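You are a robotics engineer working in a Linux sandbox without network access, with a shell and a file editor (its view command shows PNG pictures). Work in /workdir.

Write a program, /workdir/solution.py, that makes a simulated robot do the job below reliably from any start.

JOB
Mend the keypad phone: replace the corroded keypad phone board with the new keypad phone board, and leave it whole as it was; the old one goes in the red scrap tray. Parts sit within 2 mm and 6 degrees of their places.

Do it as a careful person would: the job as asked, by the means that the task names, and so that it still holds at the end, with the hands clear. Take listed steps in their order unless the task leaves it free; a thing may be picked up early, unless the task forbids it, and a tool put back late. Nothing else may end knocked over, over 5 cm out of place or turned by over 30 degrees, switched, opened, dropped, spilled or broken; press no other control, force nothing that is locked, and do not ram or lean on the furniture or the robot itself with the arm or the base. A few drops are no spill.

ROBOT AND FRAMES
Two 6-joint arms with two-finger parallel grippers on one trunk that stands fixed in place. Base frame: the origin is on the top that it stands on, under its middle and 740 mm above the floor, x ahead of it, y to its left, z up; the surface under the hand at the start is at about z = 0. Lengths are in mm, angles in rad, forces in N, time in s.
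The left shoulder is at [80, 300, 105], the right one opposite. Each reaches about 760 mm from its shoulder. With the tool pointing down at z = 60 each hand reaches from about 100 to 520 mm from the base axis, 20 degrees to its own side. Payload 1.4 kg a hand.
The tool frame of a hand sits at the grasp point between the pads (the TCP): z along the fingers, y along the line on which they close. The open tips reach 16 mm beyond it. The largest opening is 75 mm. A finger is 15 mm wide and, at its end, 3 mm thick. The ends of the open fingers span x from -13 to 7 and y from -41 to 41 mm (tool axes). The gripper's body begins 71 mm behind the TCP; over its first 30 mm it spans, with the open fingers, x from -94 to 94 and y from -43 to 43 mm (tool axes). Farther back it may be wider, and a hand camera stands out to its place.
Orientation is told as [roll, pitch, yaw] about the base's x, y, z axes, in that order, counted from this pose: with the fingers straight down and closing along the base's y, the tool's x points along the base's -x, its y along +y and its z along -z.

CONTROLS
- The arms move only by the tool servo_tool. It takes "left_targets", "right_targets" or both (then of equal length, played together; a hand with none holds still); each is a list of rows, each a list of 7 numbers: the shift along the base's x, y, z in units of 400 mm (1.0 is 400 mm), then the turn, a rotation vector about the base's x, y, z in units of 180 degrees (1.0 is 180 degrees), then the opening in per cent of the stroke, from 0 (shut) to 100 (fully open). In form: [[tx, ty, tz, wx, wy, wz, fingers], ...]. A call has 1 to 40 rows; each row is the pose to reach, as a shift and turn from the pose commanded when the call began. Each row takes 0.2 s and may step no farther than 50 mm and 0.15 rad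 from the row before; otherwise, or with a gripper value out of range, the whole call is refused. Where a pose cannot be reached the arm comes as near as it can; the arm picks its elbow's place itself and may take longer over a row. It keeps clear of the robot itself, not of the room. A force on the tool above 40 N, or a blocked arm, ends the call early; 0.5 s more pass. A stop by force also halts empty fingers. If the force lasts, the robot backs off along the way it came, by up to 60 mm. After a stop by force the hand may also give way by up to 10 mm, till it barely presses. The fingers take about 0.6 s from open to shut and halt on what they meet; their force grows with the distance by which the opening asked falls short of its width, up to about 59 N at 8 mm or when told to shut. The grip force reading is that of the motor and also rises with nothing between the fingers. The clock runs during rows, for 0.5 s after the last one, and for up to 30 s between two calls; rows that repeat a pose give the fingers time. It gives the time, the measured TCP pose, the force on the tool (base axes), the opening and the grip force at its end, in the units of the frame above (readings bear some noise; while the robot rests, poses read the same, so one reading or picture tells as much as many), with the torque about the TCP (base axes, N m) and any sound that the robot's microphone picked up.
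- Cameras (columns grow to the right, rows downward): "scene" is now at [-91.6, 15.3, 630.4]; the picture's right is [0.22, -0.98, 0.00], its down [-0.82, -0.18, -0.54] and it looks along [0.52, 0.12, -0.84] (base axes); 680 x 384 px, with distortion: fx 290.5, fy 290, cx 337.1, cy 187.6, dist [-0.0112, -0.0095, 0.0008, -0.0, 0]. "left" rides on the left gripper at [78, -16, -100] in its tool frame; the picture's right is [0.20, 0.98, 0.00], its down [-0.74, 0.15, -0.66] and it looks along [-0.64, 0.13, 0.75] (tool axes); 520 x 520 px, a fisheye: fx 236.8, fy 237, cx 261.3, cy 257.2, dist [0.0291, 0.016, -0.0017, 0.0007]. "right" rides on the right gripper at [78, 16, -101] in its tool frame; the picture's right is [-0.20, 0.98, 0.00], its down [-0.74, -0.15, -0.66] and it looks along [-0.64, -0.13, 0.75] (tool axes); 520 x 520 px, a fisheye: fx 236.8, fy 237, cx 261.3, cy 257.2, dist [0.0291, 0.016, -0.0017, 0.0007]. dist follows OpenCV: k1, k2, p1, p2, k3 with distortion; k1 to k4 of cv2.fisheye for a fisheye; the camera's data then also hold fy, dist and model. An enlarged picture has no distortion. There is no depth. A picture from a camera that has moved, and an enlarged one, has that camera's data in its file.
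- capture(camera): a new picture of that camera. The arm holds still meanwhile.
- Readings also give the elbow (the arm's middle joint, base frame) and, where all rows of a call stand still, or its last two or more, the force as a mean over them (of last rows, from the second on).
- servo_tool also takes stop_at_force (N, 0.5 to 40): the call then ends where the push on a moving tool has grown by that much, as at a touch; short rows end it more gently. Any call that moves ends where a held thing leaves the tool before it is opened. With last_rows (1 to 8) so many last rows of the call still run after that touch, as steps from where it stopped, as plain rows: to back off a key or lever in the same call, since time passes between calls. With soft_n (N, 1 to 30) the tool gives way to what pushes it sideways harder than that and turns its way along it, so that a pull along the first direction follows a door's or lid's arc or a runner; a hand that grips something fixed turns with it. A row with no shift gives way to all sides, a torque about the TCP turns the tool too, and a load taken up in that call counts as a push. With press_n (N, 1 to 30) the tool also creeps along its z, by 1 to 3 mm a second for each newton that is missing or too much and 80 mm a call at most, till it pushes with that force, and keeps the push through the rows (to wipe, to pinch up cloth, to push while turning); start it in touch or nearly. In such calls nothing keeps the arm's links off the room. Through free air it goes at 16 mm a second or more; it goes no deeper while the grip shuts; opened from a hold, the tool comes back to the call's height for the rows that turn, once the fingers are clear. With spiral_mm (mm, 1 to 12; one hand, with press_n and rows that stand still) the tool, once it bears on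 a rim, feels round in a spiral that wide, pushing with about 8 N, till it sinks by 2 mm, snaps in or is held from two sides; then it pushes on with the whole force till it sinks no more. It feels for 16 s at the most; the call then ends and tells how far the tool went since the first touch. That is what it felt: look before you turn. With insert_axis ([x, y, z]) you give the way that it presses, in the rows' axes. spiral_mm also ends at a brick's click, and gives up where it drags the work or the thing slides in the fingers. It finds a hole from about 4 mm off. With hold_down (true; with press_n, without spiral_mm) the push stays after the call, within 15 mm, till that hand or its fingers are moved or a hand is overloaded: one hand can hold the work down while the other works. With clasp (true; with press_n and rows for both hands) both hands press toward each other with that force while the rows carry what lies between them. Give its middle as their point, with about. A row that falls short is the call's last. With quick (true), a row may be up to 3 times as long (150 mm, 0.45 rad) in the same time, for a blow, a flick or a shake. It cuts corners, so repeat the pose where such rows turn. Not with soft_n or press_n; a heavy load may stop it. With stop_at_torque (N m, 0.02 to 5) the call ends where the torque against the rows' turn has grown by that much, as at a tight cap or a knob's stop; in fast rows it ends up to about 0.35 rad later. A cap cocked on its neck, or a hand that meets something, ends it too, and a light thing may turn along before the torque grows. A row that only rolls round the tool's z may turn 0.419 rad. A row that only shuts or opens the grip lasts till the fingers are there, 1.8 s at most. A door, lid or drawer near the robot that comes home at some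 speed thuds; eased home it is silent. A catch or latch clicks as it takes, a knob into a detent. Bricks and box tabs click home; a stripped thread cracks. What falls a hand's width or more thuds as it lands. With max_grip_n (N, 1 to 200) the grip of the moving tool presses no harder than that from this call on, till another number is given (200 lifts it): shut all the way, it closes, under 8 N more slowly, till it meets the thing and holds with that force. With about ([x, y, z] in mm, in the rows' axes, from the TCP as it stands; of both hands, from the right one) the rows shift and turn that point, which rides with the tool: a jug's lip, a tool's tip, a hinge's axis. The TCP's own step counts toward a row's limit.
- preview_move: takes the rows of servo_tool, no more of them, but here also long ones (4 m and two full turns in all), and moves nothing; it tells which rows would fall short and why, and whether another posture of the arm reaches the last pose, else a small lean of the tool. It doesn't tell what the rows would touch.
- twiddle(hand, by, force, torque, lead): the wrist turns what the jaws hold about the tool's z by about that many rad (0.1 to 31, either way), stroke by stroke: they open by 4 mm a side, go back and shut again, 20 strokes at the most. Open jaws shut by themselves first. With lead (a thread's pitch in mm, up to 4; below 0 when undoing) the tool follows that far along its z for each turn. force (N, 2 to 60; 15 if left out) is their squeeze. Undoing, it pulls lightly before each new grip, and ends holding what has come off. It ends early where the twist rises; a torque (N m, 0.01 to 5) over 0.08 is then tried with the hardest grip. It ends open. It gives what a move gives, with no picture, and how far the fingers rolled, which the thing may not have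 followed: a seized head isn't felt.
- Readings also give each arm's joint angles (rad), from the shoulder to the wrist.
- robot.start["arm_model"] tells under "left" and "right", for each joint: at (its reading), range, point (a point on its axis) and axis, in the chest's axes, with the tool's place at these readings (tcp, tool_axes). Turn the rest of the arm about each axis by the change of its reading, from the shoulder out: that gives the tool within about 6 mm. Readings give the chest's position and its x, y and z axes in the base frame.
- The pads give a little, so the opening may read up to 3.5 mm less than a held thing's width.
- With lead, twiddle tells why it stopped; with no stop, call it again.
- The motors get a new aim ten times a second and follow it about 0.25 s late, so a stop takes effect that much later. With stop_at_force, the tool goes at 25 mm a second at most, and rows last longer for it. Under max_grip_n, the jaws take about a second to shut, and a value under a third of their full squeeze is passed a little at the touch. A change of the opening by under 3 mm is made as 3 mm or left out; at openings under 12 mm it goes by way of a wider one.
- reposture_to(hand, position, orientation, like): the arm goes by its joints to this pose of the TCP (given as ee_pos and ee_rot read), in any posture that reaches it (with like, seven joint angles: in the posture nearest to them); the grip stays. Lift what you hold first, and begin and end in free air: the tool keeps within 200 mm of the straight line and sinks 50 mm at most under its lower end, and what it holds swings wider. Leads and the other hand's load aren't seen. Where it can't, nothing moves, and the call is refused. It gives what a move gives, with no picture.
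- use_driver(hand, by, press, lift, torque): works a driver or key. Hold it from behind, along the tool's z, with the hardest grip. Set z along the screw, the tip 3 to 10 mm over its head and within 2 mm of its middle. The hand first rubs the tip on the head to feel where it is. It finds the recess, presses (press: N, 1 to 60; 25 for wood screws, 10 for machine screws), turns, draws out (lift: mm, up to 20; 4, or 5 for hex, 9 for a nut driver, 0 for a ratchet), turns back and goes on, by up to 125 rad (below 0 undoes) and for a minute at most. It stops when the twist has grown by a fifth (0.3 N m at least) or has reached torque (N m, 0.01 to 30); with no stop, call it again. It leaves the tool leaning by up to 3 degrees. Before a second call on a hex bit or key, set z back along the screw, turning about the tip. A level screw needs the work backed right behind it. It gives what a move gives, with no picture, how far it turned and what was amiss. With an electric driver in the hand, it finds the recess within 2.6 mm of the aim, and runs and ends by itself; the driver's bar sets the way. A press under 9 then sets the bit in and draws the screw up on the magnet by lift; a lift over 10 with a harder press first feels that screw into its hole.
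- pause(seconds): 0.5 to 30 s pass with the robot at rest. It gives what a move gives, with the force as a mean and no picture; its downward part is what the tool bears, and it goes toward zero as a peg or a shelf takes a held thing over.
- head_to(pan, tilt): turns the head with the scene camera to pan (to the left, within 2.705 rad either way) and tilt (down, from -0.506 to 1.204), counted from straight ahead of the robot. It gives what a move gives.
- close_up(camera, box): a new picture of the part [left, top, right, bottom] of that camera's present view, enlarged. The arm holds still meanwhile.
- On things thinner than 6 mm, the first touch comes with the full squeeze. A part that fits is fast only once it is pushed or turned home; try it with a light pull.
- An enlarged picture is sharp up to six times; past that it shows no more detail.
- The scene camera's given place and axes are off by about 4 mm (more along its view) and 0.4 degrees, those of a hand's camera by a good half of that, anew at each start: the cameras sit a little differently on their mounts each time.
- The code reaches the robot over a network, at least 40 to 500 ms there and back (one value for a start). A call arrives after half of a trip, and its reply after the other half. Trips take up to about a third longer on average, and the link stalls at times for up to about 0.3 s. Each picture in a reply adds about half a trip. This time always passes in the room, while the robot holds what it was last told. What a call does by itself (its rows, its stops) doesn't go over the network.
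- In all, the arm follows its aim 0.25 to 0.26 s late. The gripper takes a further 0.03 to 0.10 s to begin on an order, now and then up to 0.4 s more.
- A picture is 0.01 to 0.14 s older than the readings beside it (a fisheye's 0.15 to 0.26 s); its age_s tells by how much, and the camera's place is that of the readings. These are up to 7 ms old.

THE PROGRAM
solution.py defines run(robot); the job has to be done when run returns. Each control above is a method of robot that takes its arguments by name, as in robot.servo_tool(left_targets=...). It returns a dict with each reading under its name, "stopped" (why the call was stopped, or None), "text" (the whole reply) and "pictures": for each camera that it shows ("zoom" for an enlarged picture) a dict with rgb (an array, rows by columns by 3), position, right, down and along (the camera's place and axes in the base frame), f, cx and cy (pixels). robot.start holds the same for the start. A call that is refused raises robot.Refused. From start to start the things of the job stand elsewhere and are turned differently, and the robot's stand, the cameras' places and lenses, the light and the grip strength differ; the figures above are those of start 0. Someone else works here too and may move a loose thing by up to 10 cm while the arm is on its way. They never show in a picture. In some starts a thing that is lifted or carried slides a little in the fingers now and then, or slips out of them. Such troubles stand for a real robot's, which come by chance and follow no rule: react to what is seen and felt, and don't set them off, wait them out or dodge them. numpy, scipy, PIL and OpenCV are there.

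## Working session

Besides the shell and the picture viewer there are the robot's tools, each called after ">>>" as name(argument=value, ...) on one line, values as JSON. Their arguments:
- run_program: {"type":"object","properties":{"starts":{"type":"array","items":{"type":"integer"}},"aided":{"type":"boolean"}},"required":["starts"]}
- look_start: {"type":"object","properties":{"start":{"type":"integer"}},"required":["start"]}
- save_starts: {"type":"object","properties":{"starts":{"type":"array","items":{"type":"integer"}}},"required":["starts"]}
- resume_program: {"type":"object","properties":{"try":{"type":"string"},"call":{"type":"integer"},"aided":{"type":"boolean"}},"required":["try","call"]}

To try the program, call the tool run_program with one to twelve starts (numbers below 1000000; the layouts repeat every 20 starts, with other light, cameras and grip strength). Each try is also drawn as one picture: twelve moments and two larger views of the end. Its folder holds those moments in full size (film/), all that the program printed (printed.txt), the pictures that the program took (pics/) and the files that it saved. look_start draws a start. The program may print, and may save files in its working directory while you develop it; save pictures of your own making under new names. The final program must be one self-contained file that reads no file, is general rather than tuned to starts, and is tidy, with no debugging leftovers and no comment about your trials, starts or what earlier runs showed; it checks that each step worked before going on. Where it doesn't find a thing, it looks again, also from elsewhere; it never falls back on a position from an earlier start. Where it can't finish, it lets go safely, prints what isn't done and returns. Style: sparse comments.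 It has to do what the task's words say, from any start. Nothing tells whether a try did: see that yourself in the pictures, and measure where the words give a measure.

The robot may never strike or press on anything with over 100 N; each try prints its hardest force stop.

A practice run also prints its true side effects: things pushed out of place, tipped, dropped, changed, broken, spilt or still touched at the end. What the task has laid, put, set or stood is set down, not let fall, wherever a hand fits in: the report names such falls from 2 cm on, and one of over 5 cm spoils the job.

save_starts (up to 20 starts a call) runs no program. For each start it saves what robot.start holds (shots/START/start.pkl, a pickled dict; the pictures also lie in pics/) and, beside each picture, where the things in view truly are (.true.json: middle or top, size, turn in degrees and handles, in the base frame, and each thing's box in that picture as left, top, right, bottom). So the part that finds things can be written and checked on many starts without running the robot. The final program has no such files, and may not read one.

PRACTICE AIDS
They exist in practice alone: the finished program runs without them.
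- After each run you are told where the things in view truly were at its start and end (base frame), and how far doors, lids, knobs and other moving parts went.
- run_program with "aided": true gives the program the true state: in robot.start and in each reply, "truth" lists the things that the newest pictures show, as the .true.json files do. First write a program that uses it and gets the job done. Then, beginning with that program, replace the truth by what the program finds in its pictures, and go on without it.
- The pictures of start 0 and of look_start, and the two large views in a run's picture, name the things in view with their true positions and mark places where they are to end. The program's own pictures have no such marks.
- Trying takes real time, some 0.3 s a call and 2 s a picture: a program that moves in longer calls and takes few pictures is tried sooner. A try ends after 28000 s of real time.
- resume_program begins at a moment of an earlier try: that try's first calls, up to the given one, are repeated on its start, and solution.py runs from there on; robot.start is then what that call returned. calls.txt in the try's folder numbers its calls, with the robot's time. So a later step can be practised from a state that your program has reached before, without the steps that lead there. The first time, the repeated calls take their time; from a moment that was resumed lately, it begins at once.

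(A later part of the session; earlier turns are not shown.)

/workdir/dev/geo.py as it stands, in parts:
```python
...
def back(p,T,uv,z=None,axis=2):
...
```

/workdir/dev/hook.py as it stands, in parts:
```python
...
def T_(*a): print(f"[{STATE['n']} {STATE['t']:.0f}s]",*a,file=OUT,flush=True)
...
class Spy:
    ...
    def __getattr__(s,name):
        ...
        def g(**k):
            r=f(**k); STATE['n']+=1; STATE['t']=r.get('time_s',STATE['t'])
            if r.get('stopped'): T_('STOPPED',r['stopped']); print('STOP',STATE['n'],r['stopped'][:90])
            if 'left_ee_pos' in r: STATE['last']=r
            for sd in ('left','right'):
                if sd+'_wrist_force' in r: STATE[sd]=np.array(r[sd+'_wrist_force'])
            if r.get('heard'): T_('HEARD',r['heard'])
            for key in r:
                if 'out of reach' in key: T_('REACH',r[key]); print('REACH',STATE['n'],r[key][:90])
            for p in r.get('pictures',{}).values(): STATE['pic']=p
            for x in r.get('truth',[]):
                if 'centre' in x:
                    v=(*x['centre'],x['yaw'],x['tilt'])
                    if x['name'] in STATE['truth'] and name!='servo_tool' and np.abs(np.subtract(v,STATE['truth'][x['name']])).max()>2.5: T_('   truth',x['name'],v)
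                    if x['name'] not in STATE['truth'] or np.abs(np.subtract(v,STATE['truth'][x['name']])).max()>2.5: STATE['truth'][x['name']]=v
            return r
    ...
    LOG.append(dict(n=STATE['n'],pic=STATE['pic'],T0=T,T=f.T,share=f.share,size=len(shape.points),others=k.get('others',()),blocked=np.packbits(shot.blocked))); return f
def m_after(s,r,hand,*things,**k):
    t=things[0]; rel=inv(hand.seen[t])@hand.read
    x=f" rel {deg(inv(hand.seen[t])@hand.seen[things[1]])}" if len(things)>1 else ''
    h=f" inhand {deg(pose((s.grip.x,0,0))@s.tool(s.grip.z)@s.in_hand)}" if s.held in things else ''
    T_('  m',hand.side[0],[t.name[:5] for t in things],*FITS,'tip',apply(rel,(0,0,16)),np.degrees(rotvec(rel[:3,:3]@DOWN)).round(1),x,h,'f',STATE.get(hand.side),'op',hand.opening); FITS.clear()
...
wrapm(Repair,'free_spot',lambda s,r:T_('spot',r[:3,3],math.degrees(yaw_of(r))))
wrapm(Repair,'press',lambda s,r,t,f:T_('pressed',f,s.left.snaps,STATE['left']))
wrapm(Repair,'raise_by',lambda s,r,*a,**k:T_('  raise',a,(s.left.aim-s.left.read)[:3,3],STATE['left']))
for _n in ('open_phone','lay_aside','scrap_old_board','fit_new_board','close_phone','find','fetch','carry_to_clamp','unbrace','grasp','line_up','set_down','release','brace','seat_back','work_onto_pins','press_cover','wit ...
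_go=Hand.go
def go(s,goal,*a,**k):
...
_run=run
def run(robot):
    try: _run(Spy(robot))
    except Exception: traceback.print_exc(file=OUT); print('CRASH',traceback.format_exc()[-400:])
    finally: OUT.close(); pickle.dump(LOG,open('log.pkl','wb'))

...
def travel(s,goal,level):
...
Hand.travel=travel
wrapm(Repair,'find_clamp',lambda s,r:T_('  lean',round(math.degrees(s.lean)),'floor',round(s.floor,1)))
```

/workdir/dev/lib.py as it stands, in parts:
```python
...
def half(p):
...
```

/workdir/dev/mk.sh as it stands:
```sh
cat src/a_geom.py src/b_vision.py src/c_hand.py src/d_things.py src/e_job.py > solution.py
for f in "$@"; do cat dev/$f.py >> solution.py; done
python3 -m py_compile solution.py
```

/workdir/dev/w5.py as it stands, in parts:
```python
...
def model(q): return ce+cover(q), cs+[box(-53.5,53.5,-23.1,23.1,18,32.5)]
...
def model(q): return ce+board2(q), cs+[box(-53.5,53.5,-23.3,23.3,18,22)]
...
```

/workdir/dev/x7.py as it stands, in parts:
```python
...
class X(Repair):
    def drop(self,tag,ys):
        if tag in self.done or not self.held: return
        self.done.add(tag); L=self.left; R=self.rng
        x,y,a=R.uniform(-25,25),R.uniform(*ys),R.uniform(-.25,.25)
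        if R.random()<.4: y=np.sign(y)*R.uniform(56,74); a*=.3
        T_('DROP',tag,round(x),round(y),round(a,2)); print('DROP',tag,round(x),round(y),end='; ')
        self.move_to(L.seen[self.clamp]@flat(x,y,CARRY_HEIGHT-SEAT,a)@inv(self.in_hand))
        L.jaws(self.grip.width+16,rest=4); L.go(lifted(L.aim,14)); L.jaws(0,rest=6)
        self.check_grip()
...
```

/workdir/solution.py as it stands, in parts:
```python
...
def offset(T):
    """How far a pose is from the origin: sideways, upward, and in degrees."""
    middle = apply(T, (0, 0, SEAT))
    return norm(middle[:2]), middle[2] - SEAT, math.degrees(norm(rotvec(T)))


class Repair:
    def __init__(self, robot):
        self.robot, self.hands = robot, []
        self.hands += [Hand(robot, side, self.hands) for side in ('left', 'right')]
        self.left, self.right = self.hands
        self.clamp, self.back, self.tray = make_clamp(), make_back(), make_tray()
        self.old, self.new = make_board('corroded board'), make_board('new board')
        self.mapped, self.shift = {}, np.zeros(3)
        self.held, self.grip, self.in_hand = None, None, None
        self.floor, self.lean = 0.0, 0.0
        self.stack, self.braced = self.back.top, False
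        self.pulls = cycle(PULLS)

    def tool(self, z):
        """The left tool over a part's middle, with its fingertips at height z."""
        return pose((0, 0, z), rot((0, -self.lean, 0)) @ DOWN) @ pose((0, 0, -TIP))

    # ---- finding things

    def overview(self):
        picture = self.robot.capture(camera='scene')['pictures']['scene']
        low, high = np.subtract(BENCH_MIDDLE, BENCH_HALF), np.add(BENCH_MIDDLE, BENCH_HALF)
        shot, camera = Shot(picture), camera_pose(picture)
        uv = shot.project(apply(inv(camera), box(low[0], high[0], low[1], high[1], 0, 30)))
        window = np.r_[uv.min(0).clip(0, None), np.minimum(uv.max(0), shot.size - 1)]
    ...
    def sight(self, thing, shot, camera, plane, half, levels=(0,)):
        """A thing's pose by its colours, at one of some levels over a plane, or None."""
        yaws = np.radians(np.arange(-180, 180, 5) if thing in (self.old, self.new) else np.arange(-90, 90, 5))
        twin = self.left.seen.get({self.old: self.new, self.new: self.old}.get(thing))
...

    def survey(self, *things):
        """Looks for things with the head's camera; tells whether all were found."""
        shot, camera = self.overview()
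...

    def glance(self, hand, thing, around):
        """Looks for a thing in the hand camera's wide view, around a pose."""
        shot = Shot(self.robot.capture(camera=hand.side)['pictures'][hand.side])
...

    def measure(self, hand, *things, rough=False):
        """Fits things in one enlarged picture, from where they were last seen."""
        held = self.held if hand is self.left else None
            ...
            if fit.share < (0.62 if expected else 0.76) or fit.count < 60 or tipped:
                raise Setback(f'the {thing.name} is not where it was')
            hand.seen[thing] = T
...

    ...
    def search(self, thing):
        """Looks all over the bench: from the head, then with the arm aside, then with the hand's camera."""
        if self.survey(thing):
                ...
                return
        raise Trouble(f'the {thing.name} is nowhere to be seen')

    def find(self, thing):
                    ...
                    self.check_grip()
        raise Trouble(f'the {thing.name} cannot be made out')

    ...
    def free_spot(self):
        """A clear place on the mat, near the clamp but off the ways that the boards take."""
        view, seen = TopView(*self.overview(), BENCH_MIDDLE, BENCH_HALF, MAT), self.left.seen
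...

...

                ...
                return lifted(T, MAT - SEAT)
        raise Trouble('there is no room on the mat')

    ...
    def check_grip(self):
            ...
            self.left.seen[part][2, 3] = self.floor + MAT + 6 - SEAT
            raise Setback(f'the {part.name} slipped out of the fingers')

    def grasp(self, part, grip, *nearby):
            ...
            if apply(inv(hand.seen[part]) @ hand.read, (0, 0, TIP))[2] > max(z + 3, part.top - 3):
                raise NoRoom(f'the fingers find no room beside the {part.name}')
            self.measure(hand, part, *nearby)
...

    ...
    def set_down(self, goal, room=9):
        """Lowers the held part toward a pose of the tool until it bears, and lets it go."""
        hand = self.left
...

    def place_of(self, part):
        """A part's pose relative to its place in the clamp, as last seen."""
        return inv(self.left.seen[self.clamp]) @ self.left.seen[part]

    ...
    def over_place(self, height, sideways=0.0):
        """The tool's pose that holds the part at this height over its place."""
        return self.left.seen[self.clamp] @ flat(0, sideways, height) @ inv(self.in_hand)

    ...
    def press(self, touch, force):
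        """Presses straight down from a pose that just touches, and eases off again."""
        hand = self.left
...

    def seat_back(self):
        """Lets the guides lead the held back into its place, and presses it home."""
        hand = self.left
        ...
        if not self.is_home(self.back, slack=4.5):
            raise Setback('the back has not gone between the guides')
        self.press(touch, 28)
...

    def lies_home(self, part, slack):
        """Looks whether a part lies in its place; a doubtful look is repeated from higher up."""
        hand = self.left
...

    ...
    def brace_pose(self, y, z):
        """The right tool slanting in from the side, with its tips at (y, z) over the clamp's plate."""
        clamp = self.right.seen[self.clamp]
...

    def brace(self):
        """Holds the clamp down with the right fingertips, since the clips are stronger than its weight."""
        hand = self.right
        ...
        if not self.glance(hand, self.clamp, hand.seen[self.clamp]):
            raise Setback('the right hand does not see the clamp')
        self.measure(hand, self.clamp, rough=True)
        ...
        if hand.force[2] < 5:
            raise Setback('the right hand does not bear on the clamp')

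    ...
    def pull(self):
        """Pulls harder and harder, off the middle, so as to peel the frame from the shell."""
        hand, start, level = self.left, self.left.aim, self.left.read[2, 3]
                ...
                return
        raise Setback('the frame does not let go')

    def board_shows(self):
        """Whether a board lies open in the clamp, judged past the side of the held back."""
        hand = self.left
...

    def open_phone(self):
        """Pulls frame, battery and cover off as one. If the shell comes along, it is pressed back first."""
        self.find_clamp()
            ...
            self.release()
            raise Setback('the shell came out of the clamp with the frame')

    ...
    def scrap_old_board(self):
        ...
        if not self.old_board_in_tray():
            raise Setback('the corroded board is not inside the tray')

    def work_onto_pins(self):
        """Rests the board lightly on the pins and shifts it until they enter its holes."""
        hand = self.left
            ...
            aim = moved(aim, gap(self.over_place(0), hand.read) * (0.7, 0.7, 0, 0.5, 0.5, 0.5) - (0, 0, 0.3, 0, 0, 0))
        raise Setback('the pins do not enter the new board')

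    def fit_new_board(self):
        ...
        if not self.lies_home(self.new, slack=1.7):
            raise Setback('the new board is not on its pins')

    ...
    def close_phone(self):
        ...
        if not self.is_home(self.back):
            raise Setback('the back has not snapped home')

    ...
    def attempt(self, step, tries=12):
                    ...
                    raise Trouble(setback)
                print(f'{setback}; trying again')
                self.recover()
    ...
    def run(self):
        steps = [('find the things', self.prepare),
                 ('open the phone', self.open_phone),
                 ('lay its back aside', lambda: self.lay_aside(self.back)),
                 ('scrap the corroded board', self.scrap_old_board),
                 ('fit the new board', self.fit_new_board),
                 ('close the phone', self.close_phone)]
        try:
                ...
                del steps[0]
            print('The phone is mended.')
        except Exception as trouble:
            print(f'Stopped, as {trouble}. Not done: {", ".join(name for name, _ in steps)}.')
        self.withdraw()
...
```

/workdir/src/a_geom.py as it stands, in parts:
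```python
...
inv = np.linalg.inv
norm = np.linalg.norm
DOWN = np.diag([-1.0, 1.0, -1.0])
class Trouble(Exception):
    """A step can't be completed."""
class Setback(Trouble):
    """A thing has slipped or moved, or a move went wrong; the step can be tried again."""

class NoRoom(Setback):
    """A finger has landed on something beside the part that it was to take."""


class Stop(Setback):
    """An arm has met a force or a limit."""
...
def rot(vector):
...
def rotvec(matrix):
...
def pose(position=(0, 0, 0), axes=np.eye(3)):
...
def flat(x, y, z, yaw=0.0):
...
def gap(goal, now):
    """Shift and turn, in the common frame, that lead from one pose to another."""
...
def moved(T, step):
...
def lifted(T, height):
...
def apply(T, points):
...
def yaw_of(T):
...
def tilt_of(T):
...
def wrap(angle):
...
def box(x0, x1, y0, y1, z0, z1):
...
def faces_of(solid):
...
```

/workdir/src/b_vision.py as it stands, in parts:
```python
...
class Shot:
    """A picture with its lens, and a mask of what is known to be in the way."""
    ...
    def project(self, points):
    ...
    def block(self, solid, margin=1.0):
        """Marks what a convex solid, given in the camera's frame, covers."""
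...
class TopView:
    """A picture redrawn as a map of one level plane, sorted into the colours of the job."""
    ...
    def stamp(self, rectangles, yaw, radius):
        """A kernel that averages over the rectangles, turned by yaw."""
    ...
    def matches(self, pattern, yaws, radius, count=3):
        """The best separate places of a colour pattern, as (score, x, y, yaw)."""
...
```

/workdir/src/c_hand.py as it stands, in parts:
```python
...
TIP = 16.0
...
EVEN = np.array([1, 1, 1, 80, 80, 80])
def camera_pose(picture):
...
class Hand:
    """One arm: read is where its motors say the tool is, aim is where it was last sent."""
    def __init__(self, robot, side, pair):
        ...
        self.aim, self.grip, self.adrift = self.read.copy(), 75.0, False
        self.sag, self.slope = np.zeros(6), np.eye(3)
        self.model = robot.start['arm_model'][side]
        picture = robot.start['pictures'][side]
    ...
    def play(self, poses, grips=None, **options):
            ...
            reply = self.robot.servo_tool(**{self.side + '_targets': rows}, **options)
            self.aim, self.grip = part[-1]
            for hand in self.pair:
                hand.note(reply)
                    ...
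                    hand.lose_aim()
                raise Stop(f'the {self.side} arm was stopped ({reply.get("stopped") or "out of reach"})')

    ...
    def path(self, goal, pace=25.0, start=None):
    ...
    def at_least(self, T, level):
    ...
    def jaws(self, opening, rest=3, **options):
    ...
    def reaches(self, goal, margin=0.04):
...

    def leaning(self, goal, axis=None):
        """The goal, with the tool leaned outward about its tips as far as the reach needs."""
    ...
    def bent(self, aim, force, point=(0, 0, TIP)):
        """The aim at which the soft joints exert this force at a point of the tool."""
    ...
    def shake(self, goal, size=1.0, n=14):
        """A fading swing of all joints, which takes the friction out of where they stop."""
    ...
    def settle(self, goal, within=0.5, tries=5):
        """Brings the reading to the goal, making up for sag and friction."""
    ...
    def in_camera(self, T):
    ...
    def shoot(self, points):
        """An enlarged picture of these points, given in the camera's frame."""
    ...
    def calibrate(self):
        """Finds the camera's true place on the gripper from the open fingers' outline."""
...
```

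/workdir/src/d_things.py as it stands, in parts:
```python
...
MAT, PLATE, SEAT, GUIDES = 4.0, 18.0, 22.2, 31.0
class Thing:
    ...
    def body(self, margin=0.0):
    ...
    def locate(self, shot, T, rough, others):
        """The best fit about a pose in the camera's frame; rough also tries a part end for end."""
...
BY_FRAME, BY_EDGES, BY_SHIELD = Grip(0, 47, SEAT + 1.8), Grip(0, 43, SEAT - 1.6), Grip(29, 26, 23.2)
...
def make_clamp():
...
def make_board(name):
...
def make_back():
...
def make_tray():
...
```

```bash
cd /workdir; cp -r src old/src_039; cat > src/e_job.py <<'E'


# ---------------------------------------------------------------- the job

BENCH_MIDDLE, BENCH_HALF = (330, 100), (220, 460)
PARK = {'left': pose((340, 400, 110), DOWN), 'right': pose((300, -400, 150), DOWN)}
EMPTY_HEIGHT, CARRY_HEIGHT = 68.0, 49.0
# Ways to pull at the frame: the force's sideways share, and the point of the tool where it acts.
PULLS = [(0.3, (0, 12, 13)), (0.0, (-30, 0, 13)), (-0.3, (0, -12, 13))]


def levelled(T):
    return flat(*T[:3, 3], yaw_of(T))


def offset(T):
    """How far a pose is from the origin: sideways, upward, and in degrees."""
    middle = apply(T, (0, 0, SEAT))
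    return norm(middle[:2]), middle[2] - SEAT, math.degrees(norm(rotvec(T)))


class Repair:
    """The left hand does the work; the right one holds the clamp and fetches what falls on its side."""

    def __init__(self, robot):
        self.robot, self.hands = robot, []
        self.hands += [Hand(robot, side, self.hands) for side in ('left', 'right')]
        self.left, self.right = self.hands
        self.hand = self.left
        self.clamp, self.back, self.tray = make_clamp(), make_back(), make_tray()
        self.old, self.new = make_board('corroded board'), make_board('new board')
        self.mapped, self.shift = {}, np.zeros(3)
        self.held, self.grip, self.in_hand = None, None, None
        self.stack, self.braced, self.missed = self.back.top, False, False
        self.pulls = cycle(PULLS)

    # ---- moving about

    def travel_height(self):
        return self.hand.floor + (CARRY_HEIGHT if self.held else EMPTY_HEIGHT)

    def move_to(self, goal):
        sag = self.hand.sag[2]
        self.hand.travel(lifted(goal, sag), self.travel_height() + sag)
        self.check_grip()

    def hover(self, T, shift=(0, 0, 0)):
        yaw = float(np.clip(wrap(yaw_of(T)), -1.0, 1.0))
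        over = flat(*T[:2, 3], self.travel_height(), yaw) @ flat(*shift[:2], 0, shift[2])
        self.move_to(self.hand.leaning(over @ self.hand.tool(0)))

    def park(self, hand):
        if not hand.parked:
            hand.travel(PARK[hand.side], 80)
            hand.parked = True

    def change_to(self, hand):
        if hand is not self.hand:
            self.park(self.hand)
            hand.seen.update({thing: T for thing, T in self.hand.seen.items() if thing in (self.old, self.tray)})
            self.hand = hand

    # ---- finding things

    def overview(self):
        picture = self.robot.capture(camera='scene')['pictures']['scene']
        low, high = np.subtract(BENCH_MIDDLE, BENCH_HALF), np.add(BENCH_MIDDLE, BENCH_HALF)
        shot, camera = Shot(picture), camera_pose(picture)
        uv = shot.project(apply(inv(camera), box(low[0], high[0], low[1], high[1], 0, 30)))
        window = np.r_[uv.min(0).clip(0, None), np.minimum(uv.max(0), shot.size - 1)]
        picture = self.robot.close_up(camera='scene', box=window.tolist())['pictures']['zoom']
        return Shot(picture), camera_pose(picture)

    def sight(self, thing, shot, camera, plane, half, levels=(0,)):
        """A thing's pose by its colours, at one of some levels over a plane, or None."""
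        yaws = np.radians(np.arange(-180, 180, 5) if thing in (self.old, self.new) else np.arange(-90, 90, 5))
        twin = self.left.seen.get({self.old: self.new, self.new: self.old}.get(thing))
        best, found = 0.45, None
        for z in levels:
            view = TopView(shot, inv(plane) @ camera, (0, 0), half, z + thing.top)
            for score, x, y, yaw in view.matches(thing.pattern, yaws, norm(thing.half) + 12):
                T, score = plane @ flat(x, y, z, yaw), score - 0.003 * abs(z)
                if score > best and (twin is None or norm(twin[:2, 3] - T[:2, 3]) > 40):
                    best, found = score, T
        return found

    def survey(self, *things):
        """Looks for things with the head's camera; tells whether all were found."""
        shot, camera = self.overview()
        found = 0
        for thing in things:
            z = MAT + 5 - thing.bottom if isinstance(thing, Part) else 0.0
            T = self.sight(thing, shot, camera, flat(*BENCH_MIDDLE, z), BENCH_HALF)
            if T is not None:
                self.mapped[thing], self.hand.seen[thing] = T, pose(self.shift) @ T
                found += 1
        return found == len(things)

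    def glance(self, hand, thing, around):
        """Looks for a thing in the hand camera's wide view, around a pose."""
        shot = Shot(self.robot.capture(camera=hand.side)['pictures'][hand.side])
        if self.held and hand is self.hand:
            shot.block(apply(inv(hand.mount) @ self.in_hand, self.held.body(4)))
        T = self.sight(thing, shot, hand.read @ hand.mount, pose(around[:3, 3], hand.slope), (180, 180),
                       levels=range(-18, 31, 6))
        if T is not None:
            hand.seen[thing] = T
        return T is not None

    def measure(self, *things, hand=None, rough=False):
        """Fits things in one enlarged picture, from where they were last seen."""
        hand = hand or self.hand
        held = self.held if hand is self.hand else None
        if held:
            self.check_grip()
            hand.seen[held] = hand.read @ self.in_hand
        bodies = {thing: apply(hand.in_camera(hand.seen[thing]), thing.body(14 if rough else 3)) for thing in things}
        shot = hand.shoot(np.vstack(list(bodies.values())))
        for thing in sorted(things, key=lambda thing: thing is not held):
            before, in_front = hand.seen[thing], []
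            if thing is self.clamp:
                in_front.append(box(-53.8, 53.8, -23.3, 23.3, PLATE, self.stack))
            if held and thing is not held:
                in_front.append(apply(inv(before) @ hand.seen[held], held.body(1.5)))
            hints = hand.in_camera(before), rough, [faces_of(solid) for solid in in_front]
            fit = thing.locate(shot, *hints)
            if fit.share < 0.92 and isinstance(thing, Part) and len(things) > 1:
                fit = max(fit, thing.locate(hand.shoot(bodies[thing]), *hints), key=lambda fit: fit.share)
            T = hand.read @ hand.mount @ fit.T
            expected = not rough and max(map(abs, offset(inv(before) @ T))) < 4
            tipped = not isinstance(thing, Part) and tilt_of(pose(axes=hand.slope.T) @ T) > 10
            if fit.share < (0.62 if expected else 0.76) or fit.count < 60 or tipped:
                raise Setback(f'the {thing.name} is not where it was')
            hand.seen[thing] = T
            if thing is held:
                self.in_hand = hand.mount @ fit.T
            if thing is self.clamp:
                hand.slope = T[:3, :3] @ rot((0, 0, -yaw_of(T)))

    def search(self, thing):
        """Looks all over the bench: from the head, then with the arm aside, then with the hand's camera."""
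        hand = self.hand
        if self.survey(thing):
            return
        self.hover(PARK[hand.side])
        if self.survey(thing):
            return
        for y in (420, 240, 60, -100) if hand is self.left else (-240, -60):
            T = flat(320, y, hand.floor + MAT - thing.bottom)
            self.hover(T)
            if self.glance(hand, thing, T):
                return
        raise Trouble(f'the {thing.name} is nowhere to be seen')

    def find(self, thing):
        """Brings the hand over a thing, wherever it has got to, and measures it."""
        hand = self.hand
        shifts = [(0, 0, 0), (0, 0, 0), (15, 20, 0.3), (15, -20, -0.3), (-20, 0, 0)]
        aside = (70 if hand is self.left else -70) if self.held else 0
        lost = thing not in hand.seen
        for attempt, shift in enumerate(2 * shifts):
            if lost or attempt == len(shifts):
                self.search(thing)
            before = hand.seen[thing]
            self.hover(before, np.add(shift, (0, aside, 0)))
            lost = not self.glance(hand, thing, before)
            if not lost and norm(hand.seen[thing][:2, 3] - before[:2, 3]) < 35:
                try:
                    return self.measure(thing, rough=True)
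                except Setback:
                    self.check_grip()
        raise Trouble(f'the {thing.name} cannot be made out')

    def find_clamp(self):
        """Also takes from the clamp the table's height, and how far the head's camera is off."""
        self.find(self.clamp)
        clamp = self.left.seen[self.clamp]
        self.left.floor = clamp[2, 3]
        shift = clamp[:3, 3] - self.mapped.get(self.clamp, pose())[:3, 3]
        if norm(shift) < 35 and not self.shift.any():
            self.shift = shift
            for thing in self.mapped.keys() - {self.clamp}:
                self.left.seen[thing] = pose(shift) @ self.mapped[thing]
        if not self.held:
            self.left.lean_to_reach(lifted(clamp, 45))

    def free_spot(self):
        """A clear place on the mat, near the clamp but off the ways that the boards take."""
        hand, seen = self.hand, self.left.seen
        view = TopView(*self.overview(), BENCH_MIDDLE, BENCH_HALF, MAT)
        clamp, options = seen[self.clamp], []
        free = cv2.medianBlur((view.tones['mat'] > 0.5).astype(np.uint8), 5)
        off_way = np.ones_like(free)

        def cells(points):
            return ((points[:, :2] - self.shift[:2] - view.corner) / view.CELL).astype(np.int32)

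        for thing in seen.keys() - {self.held}:
            cv2.fillConvexPoly(free, cv2.convexHull(cells(apply(seen[thing], thing.body()))), 0)
            cv2.polylines(off_way, [cells(np.array([clamp[:3, 3], seen[thing][:3, 3]]))], False, 0)
        room = cv2.distanceTransform(np.pad(free, 1), cv2.DIST_L2, 5)[1:-1, 1:-1] * view.CELL
        off_way = cv2.distanceTransform(off_way, cv2.DIST_L2, 5) * view.CELL
        for yaw in (-0.6, -0.3, 0.0, 0.3, 0.6):
            footprint = view.stamp([(-54, 54, -24, 24), (-15, 35, -40, 40)], yaw, 70) > 0
            clearance = cv2.erode(room, footprint.astype(np.uint8))
            for j, i in np.argwhere(clearance[::4, ::4] > 10) * 4:
                place = view.corner + view.CELL * np.array([i, j]) + self.shift[:2]
                merit = 10 * min(clearance[j, i], 32) + 3 * min(off_way[j, i], 110) - 30 * abs(yaw)
                options.append((norm(place - clamp[:2, 3]) - merit, *place, yaw))
        for _, x, y, yaw in sorted(options):
            T = pose((x, y, hand.floor), hand.slope @ rot((0, 0, yaw)))
            if (norm(T[:2, 3] - hand.model['point'][0][:2]) > 200
                    and hand.reaches(T @ hand.tool(EMPTY_HEIGHT), 0.1)):
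                return lifted(T, MAT - SEAT)
        raise Trouble('there is no room on the mat')

    def place_of(self, part):
        """A part's pose relative to its place in the clamp, as last seen."""
        return inv(self.left.seen[self.clamp]) @ self.left.seen[part]

    def is_home(self, part, slack=1.0):
        aside, above, degrees = offset(self.place_of(part))
        return max(aside, abs(above), degrees / 1.5) < slack

    def lies_home(self, part, slack):
        """Looks whether a part lies in its place; a doubtful look is repeated from higher up."""
        for again in (False, True):
            if again:
                self.raise_by(8)
            self.left.seen[part] = self.left.seen[self.clamp]
            with suppress(Setback):
                self.measure(self.clamp, part)
                if self.is_home(part, slack):
                    return True
        return False

    def back_in_clamp(self):
        elsewhere = self.back in self.left.seen and norm(self.place_of(self.back)[:2, 3]) > 20
        return not self.held and not elsewhere and self.lies_home(self.back, slack=3.5)

    # ---- picking up and setting down

    def check_grip(self):
        hand = self.hand
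        if self.held and abs(hand.opening - self.grip.width + 0.5) > 4:
            part, self.held = self.held, None
            hand.seen[part] = levelled(hand.read @ self.in_hand)
            hand.seen[part][2, 3] = hand.floor + MAT + 6 - SEAT
            raise Setback(f'the {part.name} slipped out of the fingers')

    def grasp(self, part, grip, *nearby):
        hand, along = self.hand, pose((grip.x, 0, 0))
        hand.grip = grip.width + 9
        for z, within in ((part.top + 14, 1.5), (part.top + 4, 0.8), *[(grip.z, 0.5)] * 3):
            hand.settle(hand.seen[part] @ along @ hand.tool(z), within)
            if apply(inv(hand.seen[part]) @ hand.read, (0, 0, TIP))[2] > max(z + 3, part.top - 3):
                raise Setback(f'the fingers find no room beside the {part.name}')
            self.measure(part, *nearby)
            miss = gap(hand.seen[part] @ along @ hand.tool(grip.z), hand.read)
            if abs(miss[2]) < 0.6 and max(abs(miss) * EVEN) < 1.5:
                break
        hand.jaws(0, rest=8, max_grip_n=part.force)
        self.held, self.grip, self.in_hand = part, grip, inv(hand.read) @ hand.seen[part]
        self.check_grip()

    def raise_by(self, height, pace=3):
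        self.hand.go(lifted(self.hand.aim, height), pace)
        self.check_grip()

    def way_out(self, part):
        """The direction away from the clamp for a part that lies against its plate; else zero."""
        points = apply(self.place_of(part), part.shape.points)[:, :2]
        outward = points.mean(0) - points.mean(0).clip(-self.clamp.half, self.clamp.half)
        if not outward.any() or (abs(points) - self.clamp.half).max(1).min() > 10:
            return np.zeros(3)
        return self.left.seen[self.clamp][:3, :2] @ outward / norm(outward)

    def drag(self, part, shift):
        """Slides a part over the mat under the fingertips."""
        hand = self.hand
        top = flat(*apply(hand.seen[part], (0, 0, part.top)), yaw_of(hand.seen[part]))
        goal = hand.leaning(top @ hand.tool(0))
        hand.grip = 12
        hand.settle(lifted(goal, 6), 1.5)
        touch = moved(hand.aim, gap(goal, hand.read))
        there = pose(shift) @ touch
        for aim in (hand.bent(touch, (0, 0, -12)), hand.bent(there, (0, 0, -12)), lifted(there, 20)):
            hand.go(aim, pace=3)

    def take(self, part):
        """Lifts a part that has just been found. One that has fallen against the clamp is first slid clear."""
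        hand, away = self.hand, self.way_out(part)
        if self.missed and away.any():
            self.missed = False
            self.drag(part, 35 * away)
            self.find(part)
        self.missed, grip = True, next(part.grips)
        seat = [lifted(hand.seen[self.clamp], 45)] if hand is self.left else []
        hand.lean_to_reach(hand.seen[part] @ pose((grip.x, 0, 15)), *seat)
        self.grasp(part, grip)
        if away.any():
            hand.go(pose(15 * away + (0, 0, 1)) @ hand.aim, pace=3)
        self.raise_by(16)
        self.measure(part)
        self.missed = False

    def fetch(self, part):
        """Makes sure that the hand holds the part, and knows how."""
        if self.held is part:
            self.measure(part)
        else:
            self.find(part)
            self.take(part)

    def release(self, room=9):
        hand, part, self.held = self.hand, self.held, None
        hand.seen[part] = hand.read @ self.in_hand
        hand.jaws(self.grip.width + room, rest=5)
        hand.go(hand.aim @ pose((0, 0, -28)), pace=5)

    def set_down(self, goal, room=9):
        """Lowers the held part toward a pose of the tool until it bears, and lets it go."""
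        hand = self.hand
        hand.settle(lifted(goal, 14), 2.0)
        lag = hand.read[2, 3] - hand.aim[2, 3]
        for _ in range(10):
            self.raise_by(-4, pace=2)
            if hand.read[2, 3] - hand.aim[2, 3] > lag + 5:
                break
        self.release(room)

    def lay_aside(self, part):
        self.fetch(part)
        spot = self.free_spot()
        self.move_to(lifted(spot @ inv(self.in_hand), 30))
        self.measure(part)
        self.set_down(spot @ inv(self.in_hand))
        self.measure(part)

    # ---- putting parts into the clamp

    def over_place(self, height, sideways=0.0):
        """The tool's pose that holds the part at this height over its place."""
        return self.left.seen[self.clamp] @ flat(0, sideways, height) @ inv(self.in_hand)

    def carry_to_clamp(self):
        self.move_to(self.over_place(CARRY_HEIGHT - SEAT))
        self.measure(self.clamp, self.held)

    def line_up(self, height, within):
        for _ in range(4):
            self.left.settle(self.over_place(height), within)
            self.measure(self.clamp, self.held)
            aside, above, degrees = offset(flat(0, 0, -height) @ self.place_of(self.held))
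            if max(aside, abs(above) / 2, degrees) < within:
                return

    def press(self, touch, force, wiggle=0.0):
        """Presses straight down from a pose that just touches, and eases off again."""
        hand = self.left
        firm = hand.bent(touch, (0, 0, -force))
        with suppress(Stop):
            hand.play(hand.path(firm, 8) + (hand.shake(firm, wiggle, 6) if wiggle else [firm]))
        hand.go(touch, pace=10)

    def seat_back(self):
        """Lets the guides lead the held back into its place, and presses it home."""
        hand = self.left
        self.line_up(19, 1.5)
        self.line_up(12.5, 1.0)
        touch = moved(hand.aim, gap(self.over_place(-2), hand.read))
        firm = hand.bent(touch, (0, 0, -6))
        hand.play(hand.path(touch, 1.5) + hand.shake(touch, 1, 6) + hand.path(firm, 3, touch) + hand.shake(firm))
        self.measure(self.clamp, self.back)
        if not self.is_home(self.back, slack=4.5):
            raise Setback('the back has not gone between the guides')
        self.press(touch, 28)
        self.stack = self.back.top

    # ---- opening the phone

    def brace_pose(self, y, z):
        """The right tool slanting in from the side, with its tips at (y, z) over the clamp's plate."""
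        clamp = self.right.seen[self.clamp]
        tips = apply(clamp, (-24, y, z))
        away = tips - self.right.model['point'][0]
        askew = wrap(math.atan2(away[1], away[0]) - math.pi / 2 - yaw_of(clamp))
        swivel = np.clip(min(-0.3, 0.3 * askew), askew - 0.26, askew + 1.0)
        axes = clamp[:3, :3] @ rot((0, 0, swivel)) @ rot((math.pi / 4, 0, 0)) @ DOWN
        return pose(tips, axes) @ pose((0, 0, -TIP))

    def brace(self):
        """Holds the clamp down with the right fingertips, since the clips are stronger than its weight."""
        hand = self.right
        self.unbrace()
        self.park(self.left)
        hand.seen[self.clamp] = levelled(self.left.seen[self.clamp])
        hand.seen[self.clamp][2, 3] = 0
        hand.grip = 75
        hand.travel(self.brace_pose(-40, 90), 90)
        if not self.glance(hand, self.clamp, hand.seen[self.clamp]):
            raise Setback('the right hand does not see the clamp')
        self.measure(self.clamp, hand=hand, rough=True)
        hand.grip = 0
        for y, z, within in ((-42, 45, 2.0), (-33, 24, 1.0)):
            hand.settle(self.brace_pose(y, z), within)
            self.measure(self.clamp, hand=hand)
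        touch = moved(hand.aim, gap(self.brace_pose(-31.5, PLATE), hand.read))
        self.braced = True
        hand.play(hand.path(touch, 2) + hand.shake(touch, 0.5, 8))
        hand.go(hand.bent(touch, (0, 0, -11)), pace=4)
        if hand.force[2] < 5:
            raise Setback('the right hand does not bear on the clamp')

    def unbrace(self):
        if self.braced:
            self.right.go(self.brace_pose(-33, PLATE + 4), pace=5)
            self.right.go(self.brace_pose(-44, 34), pace=5)
            self.braced = False
        if self.hand is self.left:
            self.park(self.right)

    def pull(self):
        """Pulls harder and harder, off the middle, so as to peel the frame from the shell."""
        hand, start, level = self.left, self.left.aim, self.left.read[2, 3]
        sideways, point = next(self.pulls)
        direction = hand.seen[self.clamp][:3, :3] @ (0, sideways, 1)
        for force in range(5, 31):
            hand.go(hand.bent(start, force * direction, point))
            self.check_grip()
            if hand.read[2, 3] > level + 11:
                return
        raise Setback('the frame does not let go')

    def board_shows(self):
        """Whether a board lies open in the clamp, judged past the side of the held back."""
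        hand = self.left
        self.stack = self.old.top
        self.move_to(self.over_place(CARRY_HEIGHT - SEAT, sideways=45))
        self.measure(self.clamp, self.back)
        T = hand.in_camera(hand.seen[self.clamp])
        shot = hand.shoot(apply(T, self.clamp.body()))
        tones = TopView(shot, inv(T), (-26, -8), (60, 50), self.old.top).tones
        return (tones['green'] + tones['gold'])[20:30, 21:39].mean() > 0.3

    def open_phone(self):
        """Pulls frame, battery and cover off as one. If the shell comes along, it is pressed back first."""
        self.find_clamp()
        if self.back_in_clamp():
            self.brace()
            self.hover(self.left.seen[self.clamp])
            self.measure(self.clamp, self.back)
            self.grasp(self.back, BY_FRAME, self.clamp)
            self.pull()
        else:
            self.fetch(self.back)
        opened = self.board_shows()
        self.unbrace()
        if not opened:
            self.carry_to_clamp()
            self.seat_back()
            self.release()
            raise Setback('the shell came out of the clamp with the frame')

    # ---- the boards

    def old_board_in_tray(self):
        seen, board = self.hand.seen, self.old
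        self.measure(self.tray, board)
        corners = apply(inv(seen[self.tray]) @ seen[board], board.body())
        return (abs(corners[:, :2]) < self.tray.half).all() and corners[:, 2].mean() < 20

    def lay_in_tray(self):
        hand, board = self.hand, self.old
        self.find(self.tray)
        for height in (38, 26):
            tray = hand.seen[self.tray]
            goal = hand.leaning(tray @ flat(0, 0, 8 + height - SEAT) @ inv(self.in_hand), tray[:3, 0])
            if height > 30:
                hand.settle(goal, 2.5)
                self.measure(self.tray, board)
        lean = math.acos(min(1, (goal @ self.in_hand)[:3, 2] @ tray[:3, 2]))
        self.set_down(lifted(goal, 2 - height + board.half[1] * math.sin(lean)), room=7)
        hand.seen[board] = hand.seen[self.tray] @ flat(0, 0, 8 - SEAT)
        if not self.old_board_in_tray():
            raise Setback('the corroded board is not inside the tray')

    def scrap_old_board(self):
        board, seen = self.old, self.left.seen
        seen.setdefault(board, seen[self.clamp])
        if not self.held:
            self.change_to(self.left)
            self.find(board)
            if norm(seen[board][:2, 3] - seen.get(self.tray, pose())[:2, 3]) < 50 and self.old_board_in_tray():
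                return
            at_shield = seen[board] @ pose((BY_SHIELD.x, 0, 15))
            if self.place_of(board)[1, 3] < -30 and not self.left.reaches(at_shield @ self.left.tool(35), 0.12):
                self.change_to(self.right)
                self.find(board)
            self.take(board)
        self.lay_in_tray()
        self.change_to(self.left)

    def work_onto_pins(self):
        """Rests the board lightly on the pins and shifts it until they enter its holes."""
        hand = self.left
        aim = moved(hand.aim, gap(self.over_place(-2), hand.read))
        for _ in range(8):
            hand.play(hand.path(aim, 1.0) + hand.shake(aim))
            self.measure(self.clamp, self.new)
            if offset(self.place_of(self.new))[1] < 1.4:
                return
            aim = moved(aim, gap(self.over_place(0), hand.read) * (0.7, 0.7, 0, 0.5, 0.5, 0.5) - (0, 0, 0.3, 0, 0, 0))
        raise Setback('the pins do not enter the new board')

    def fit_new_board(self):
        self.fetch(self.new)
        self.find_clamp()
        self.carry_to_clamp()
        self.line_up(14, 1.5)
        self.line_up(6, 0.9)
        self.work_onto_pins()
        self.release()
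        if not self.lies_home(self.new, slack=1.7):
            raise Setback('the new board is not on its pins')

    # ---- closing the phone

    def press_cover(self, force, wiggle):
        hand = self.left
        hand.grip = 0
        hand.settle(hand.seen[self.clamp] @ hand.tool(self.back.top + 6), 1.5)
        hand.go(lifted(hand.aim, -7), pace=2)
        self.press(hand.aim, force, wiggle)
        self.raise_by(22, pace=5)
        hand.jaws(60)
        self.measure(self.clamp, self.back)

    def close_phone(self):
        """Presses until the back is home and a further press brings no more snap."""
        hand = self.left
        if not self.back_in_clamp():
            self.fetch(self.back)
            self.find_clamp()
            self.carry_to_clamp()
            hand.snaps = 0
            self.seat_back()
            self.release()
        for force, wiggle in ((30, 0), (33, 1), (35, 1)):
            before = hand.snaps
            self.press_cover(force, wiggle)
            if self.is_home(self.back) and hand.snaps == before > 0:
                return
        if not self.is_home(self.back):
            raise Setback('the back has not snapped home')

    # ---- the whole

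    def clear_hand(self):
        """Raises the working hand; it keeps what it holds, unless that is in its seat."""
        hand = self.hand
        if self.held is self.back:
            hand.seen[self.back] = hand.read @ self.in_hand
            if self.is_home(self.back, slack=6):
                hand.go(hand.read, pace=5)
                self.stack = self.back.top
                self.release()
        if not self.held:
            hand.jaws(max(hand.opening, 30))
        hand.go(hand.at_least(hand.aim, self.travel_height()), pace=6)

    def try_each(self, *steps):
        for step in steps:
            with suppress(Trouble, self.robot.Refused):
                step()

    def recover(self):
        self.try_each(self.check_grip, self.clear_hand, self.unbrace)

    def attempt(self, step, tries=12):
        for remaining in reversed(range(tries)):
            try:
                return step()
            except (Setback, self.robot.Refused) as setback:
                if not remaining:
                    raise Trouble(setback)
                print(f'{setback}; trying again')
                self.recover()

    def prepare(self):
        for hand in self.hands:
            for _ in range(3):
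                if hand.calibrate():
                    break
                hand.go(moved(hand.aim, np.array([-40.0, 20, 0, 0, 0, 0])))
        self.survey(self.clamp, self.new, self.tray)

    def withdraw(self):
        self.recover()
        self.try_each(lambda: self.held and self.lay_aside(self.held), lambda: self.park(self.hand))

    def run(self):
        steps = [('find the things', self.prepare),
                 ('open the phone', self.open_phone),
                 ('lay its back aside', lambda: self.lay_aside(self.back)),
                 ('scrap the corroded board', self.scrap_old_board),
                 ('fit the new board', self.fit_new_board),
                 ('close the phone', self.close_phone)]
        try:
            while steps:
                self.attempt(steps[0][1])
                del steps[0]
            print('The phone is mended.')
        except Exception as trouble:
            print(f'Stopped, as {trouble}. Not done: {", ".join(name for name, _ in steps)}.')
        self.withdraw()


def run(robot):
    Repair(robot).run()
E
python3 - <<'E'
p='src/a_geom.py'; s=open(p).read()
s=s.replace('''class NoRoom(Setback):
    """A finger has landed on something beside the part that it was to take."""


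''','')
open(p,'w').write(s)
p='src/c_hand.py'; s=open(p).read()
s=s.replace('''        self.sag, self.slope = np.zeros(6), np.eye(3)
''','''        self.sag, self.lean, self.parked = np.zeros(6), 0.0, True
        self.floor, self.slope = 0.0, np.eye(3)
''')
s=s.replace('''            self.aim, self.grip = part[-1]
''','''            self.aim, self.grip, self.parked = *part[-1], False
''')
s=s.replace('''    def leaning(self, goal, axis=None):''','''    def tool(self, z):
        """The tool over a part's middle, with its fingertips at height z."""
        return pose((0, 0, z), rot((0, -self.lean, 0)) @ DOWN) @ pose((0, 0, -TIP))

    def lean_to_reach(self, *places):
        """Takes the least lean, about the line on which the fingers close, that reaches these places."""
        for self.lean in np.radians([0, 4, 8, 12, 16]):
            if all(self.reaches(T @ self.tool(35), margin=0.12) for T in places):
                return

    def leaning(self, goal, axis=None):''')
s=s.replace('''raise Stop(f'the {self.side} arm was stopped ({reply.get("stopped") or "out of reach"})')''','''raise Stop(f'the {self.side} arm was cut short ({reply.get("stopped") or "out of reach"})')''')
open(p,'w').write(s)
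p='dev/hook.py'; s=open(p).read()
s=s.replace("def m_after(s,r,hand,*things,**k):\n","def m_after(s,r,*things,**k):\n    hand=k.get('hand') or s.hand\n")
s=s.replace("s.tool(s.grip.z)","s.hand.tool(s.grip.z)").replace("'drag_clear')","'drag','change_to','take')")
s=s.replace("T_('  raise',a,(s.left.aim-s.left.read)[:3,3],STATE['left'])","T_('  raise',a,(s.hand.aim-s.hand.read)[:3,3],STATE[s.hand.side])")
s=s.replace("lambda s,r,t,f:T_('pressed'","lambda s,r,t,f,*a:T_('pressed'")
s=s.replace("round(math.degrees(s.lean)),'floor',round(s.floor,1)))","round(math.degrees(s.left.lean)),'floor',round(s.left.floor,1)))\nwrapm(Hand,'lean_to_reach',lambda s,r,*a:T_('  lean',s.side,round(math.degrees(s.lean))))")
s=s.replace("try: _run(Spy(robot))","try: _run(Spy(robot))")
s+='''
_attempt=Repair.attempt
def attempt(s,*a,**k):
    try: return _attempt(s,*a,**k)
    except Trouble: raise
    except Exception: traceback.print_exc(file=OUT); print('CRASH',traceback.format_exc()[-400:]); raise
Repair.attempt=attempt
'''
open(p,'w').write(s)
E
grep -n "bear" runs/035*/trace.txt | head -3; grep -h "m r " runs/035*/trace.txt | cut -c1-140 | head -12; grep -h "glance right" runs/03[159]*/trace.txt | cut -c1-80;  grep -h "floor" runs/03[159]*/trace.txt | awk '{print $NF}' | sort -n | uniq | tr '\n' ' '
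```

```text
runs/035_start114/trace.txt:19:[19 36s]   bear [-23.81 -33.21  15.47] [-0.44 -0.75 11.51]
runs/035_start117/trace.txt:19:[20 42s]   bear [-24.24 -35.81  14.82] [-0.58 -0.78 11.81]
runs/035_start117/trace.txt:78:[84 177s]   bear [-25.95 -34.55  14.66] [-0.09 -0.53 11.7 ]
[12 15s]   m r ['phone'] 0.95/657 tip [-22.41 -44.69  91.67] [ 44.   -7.7 -14.9]   f [ 0.3 -0.1 -0.2] op 74.9
[14 20s]   m r ['phone'] 0.98/522 tip [-24.17 -41.46  43.81] [ 44.4  -6.8 -16.4]   f [0.3 0.8 0.4] op 0.0
[17 28s]   m r ['phone'] 0.97/501 tip [-25.53 -31.59  24.56] [ 44.9  -6.5 -16. ]   f [-0.9  0.4 -0.4] op 0.0
[12 15s]   m r ['phone'] 0.94/651 tip [-20.88 -46.25  87.77] [ 44.1  -5.4 -15.1]   f [ 0.  -1.4 -1. ] op 75.1
[14 21s]   m r ['phone'] 0.97/544 tip [-23.55 -42.69  42.9 ] [ 44.7  -6.6 -16.3]   f [ 0.7  0.4 -0.5] op 0.0
[18 32s]   m r ['phone'] 0.97/506 tip [-24.36 -32.1   24.14] [ 44.6  -6.6 -16.1]   f [0.3 0.5 0.7] op 0.0
[76 150s]   m r ['phone'] 0.94/656 tip [-20.79 -47.98  89.41] [ 44.4  -5.4 -15.1]   f [-0.7 -1.5  0. ] op 74.8
[78 156s]   m r ['phone'] 0.96/524 tip [-24.02 -42.57  42.81] [ 44.7  -6.7 -16.3]   f [-0.6 -0.7  0.3] op 0.0
[82 168s]   m r ['phone'] 0.98/521 tip [-23.67 -32.96  23.96] [ 44.8  -6.8 -16.3]   f [ 0.   0.6 -0.1] op 0.0
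[12 15s]   m r ['phone'] 0.96/664 tip [-16.09 -53.52  75.25] [ 40.6  -5.8 -18.5]   f [-0.2 -0.1 -0.2] op 75.1
[14 20s]   m r ['phone'] 0.95/514 tip [-23.36 -40.58  44.4 ] [ 44.4  -6.5 -15.9]   f [ 0.1  0.5 -0.4] op 0.0
[16 24s]   m r ['phone'] 0.97/497 tip [-23.24 -31.54  24.12] [ 44.9  -6.8 -16.4]   f [-0.2  0.   0. ] op 0.0
[11 23s]   glance right phone clamp True [362.39 159.6   18.  ] -40 [0.55, 0.63,
[11 15s]   glance right phone clamp True [394.79  76.07  18.  ] -35 [0.51, 0.56,
[11 15s]   glance right phone clamp True [309.4 120.1  24. ] -20 [0.5, 0.56, 0.6
[11 15s]   glance right phone clamp True [389.35  73.22  12.  ] -10 [0.64, 0.69,
[151 289s]   glance right phone clamp True [395.57  75.31   6.12] -10 [0.58, 0.6
[233 502s]   glance right phone clamp True [389.22  73.2   12.16] -10 [0.63, 0.6
[11 21s]   glance right phone clamp True [319.17  49.64  12.  ] -40 [0.61, 0.67,
[11 16s]   glance right phone clamp True [297.55 182.22  12.  ] -5 [0.66, 0.71, 
[11 17s]   glance right phone clamp True [310.55  98.63  12.  ] -35 [0.63, 0.67,
[11 16s]   glance right phone clamp True [317.6   71.79  24.  ] -35 [0.49, 0.56,
[11 15s]   glance right phone clamp True [389.    73.48  12.  ] -10 [0.65, 0.69,
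[11 15s]   glance right phone clamp True [297.4  182.09  12.  ] -5 [0.66, 0.71, 
[75 150s]   glance right phone clamp True [301.25 185.66   5.94] -5 [0.66, 0.72,
[11 15s]   glance right phone clamp True [290.82 106.95  30.  ] -15 [0.49, 0.49,
[66 124s]   glance right phone clamp True [290.92 107.81  30.55] -15 [0.49, 0.51
[135 256s]   glance right phone clamp True [290.9  109.52  30.55] -15 [0.48, 0.5
[11 14s]   glance right phone clamp True [312.99  29.84   6.  ] 25 [0.66, 0.69, 
[11 17s]   glance right phone clamp True [382.02 100.69  24.  ] -25 [0.49, 0.55,
[118 286s]   glance right phone clamp True [381.94 101.48  24.33] -25 [0.5, 0.54
[11 15s]   glance right phone clamp True [330.05  81.34   0.  ] 35 [0.68, 0.71, 
[11 16s]   glance right phone clamp True [362.63 159.68  18.  ] -40 [0.58, 0.65,
[11 16s]   glance right phone clamp True [363.42  78.08  18.  ] 55 [0.56, 0.62, 
[11 14s]   glance right phone clamp True [331.09  80.91   0.  ] 35 [0.71, 0.73, 
[74 136s]   glance right phone clamp True [327.49  76.41   5.91] 35 [0.72, 0.76,
[11 15s]   glance right phone clamp True [393.57  71.19   6.  ] -15 [0.65, 0.7, 
[11 15s]   glance right phone clamp True [362.66 159.31  18.  ] -40 [0.57, 0.64,
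[11 15s]   glance right phone clamp True [332.08 154.26  18.  ] 15 [0.57, 0.62, 
[11 16s]   glance right phone clamp True [308.61 122.14  24.  ] -20 [0.5, 0.56, 
[11 18s]   glance right phone clamp True [310.46  98.35  12.  ] -35 [0.63, 0.68,
[71 164s]   glance right phone clamp True [311.54  98.32  11.98] -35 [0.63, 0.68
-6.1 -5.9 -5.8 -2.7 -2.1 -1.7 -1.2 -0.6 -0.5 -0.4 -0.3 -0.1 -0.0 0.4 0.5 0.6 0.7 0.8 0.9 1.0 1.1 1.2 1.3 1.4 1.5 2.2 2.4 2.5 2.7 2.8 2.9 3.9 4.3 4.4 4.6 4.7 5.1 5.5 5.8 6.4 11.3 12.0 
```

```bash
cd /workdir; python3 - <<'E'
p='src/e_job.py'; s=open(p).read()
a=s.index("    def change_to("); b=s.index("    # ---- finding things")
s=s[:a]+s[b:]
a=s.index("    def scrap_old_board("); b=s.index("    def work_onto_pins(")
s=s[:a]+'''    def pass_to_right(self):
        left, right = self.hands
        self.park(left)
        self.hand, right.seen, right.slope = right, dict(left.seen), np.eye(3)
        self.find(self.old)
        right.floor = left.floor + (right.seen[self.old] - left.seen[self.old])[2, 3]

    def pass_to_left(self):
        if self.hand is self.right:
            self.park(self.right)
            self.hand, self.left.seen[self.old] = self.left, self.right.seen[self.old]

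    def scrap_old_board(self):
        board, seen = self.old, self.left.seen
        seen.setdefault(board, seen[self.clamp])
        if not self.held:
            self.pass_to_left()
            self.find(board)
            if norm(seen[board][:2, 3] - seen.get(self.tray, pose())[:2, 3]) < 50 and self.old_board_in_tray():
                return
            for hand in self.hands:
                hand.lean_to_reach(seen[board] @ pose((BY_SHIELD.x, 0, 0)))
            if self.right.lean < self.left.lean and not self.is_home(board, slack=20):
                self.pass_to_right()
            self.take(board)
        self.lay_in_tray()
        self.pass_to_left()

'''+s[b:]
s=s.replace("self.left.lean_to_reach(lifted(clamp, 45))","self.left.lean_to_reach(clamp)")
s=s.replace('''        seat = [lifted(hand.seen[self.clamp], 45)] if hand is self.left else []
        hand.lean_to_reach(hand.seen[part] @ pose((grip.x, 0, 15)), *seat)
''','''        seat = [] if part is self.old else [hand.seen[self.clamp]]
        hand.lean_to_reach(hand.seen[part] @ pose((grip.x, 0, 0)), *seat)
''')
a=s.index("    def way_out("); b=s.index("    def drag(")
s=s[:a]+'''    def way_out(self, part):
        """The direction away from the clamp for a part that lies on the mat against it; else zero."""
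        points = apply(self.place_of(part), part.shape.points)
        xy, half = points[:, :2], self.clamp.half
        outward = xy.mean(0) - xy.mean(0).clip(-half, half)
        if outward.any() and (abs(xy) - half).max(1).min() < 10 and points[:, 2].min() < part.top - SEAT + 9:
            return self.left.seen[self.clamp][:3, :2] @ outward / norm(outward)
        return np.zeros(3)

'''+s[b:]
open(p,'w').write(s)
p='src/c_hand.py'; s=open(p).read()
s=s.replace("for self.lean in np.radians([0, 4, 8, 12, 16]):\n            if all(self.reaches(T @ self.tool(35)","for self.lean in np.radians([0, 4, 8, 12, 16, 20]):\n            if all(self.reaches(T @ self.tool(80)")
open(p,'w').write(s)
p='dev/hook.py'; s=open(p).read()
s=s.replace("'change_to'","'pass_to_right'")
open(p,'w').write(s)
p='dev/x7.py'; s=open(p).read()
s=s.replace("if tag in self.done or not self.held: return","if tag in self.done or not self.held or self.hand is not self.left: return")
s=s.replace("self.move_to(L.seen[self.clamp]@flat(x,y,CARRY_HEIGHT-SEAT,a)@inv(self.in_hand))","self.move_to(L.leaning(L.seen[self.clamp]@flat(x,y,CARRY_HEIGHT-SEAT,a)@inv(self.in_hand)))")
open(p,'w').write(s)
E
sh dev/mk.sh hook x7; python3 -m pyflakes solution.py 2>&1 | head
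```

```text
python3.13: No module named pyflakes
```

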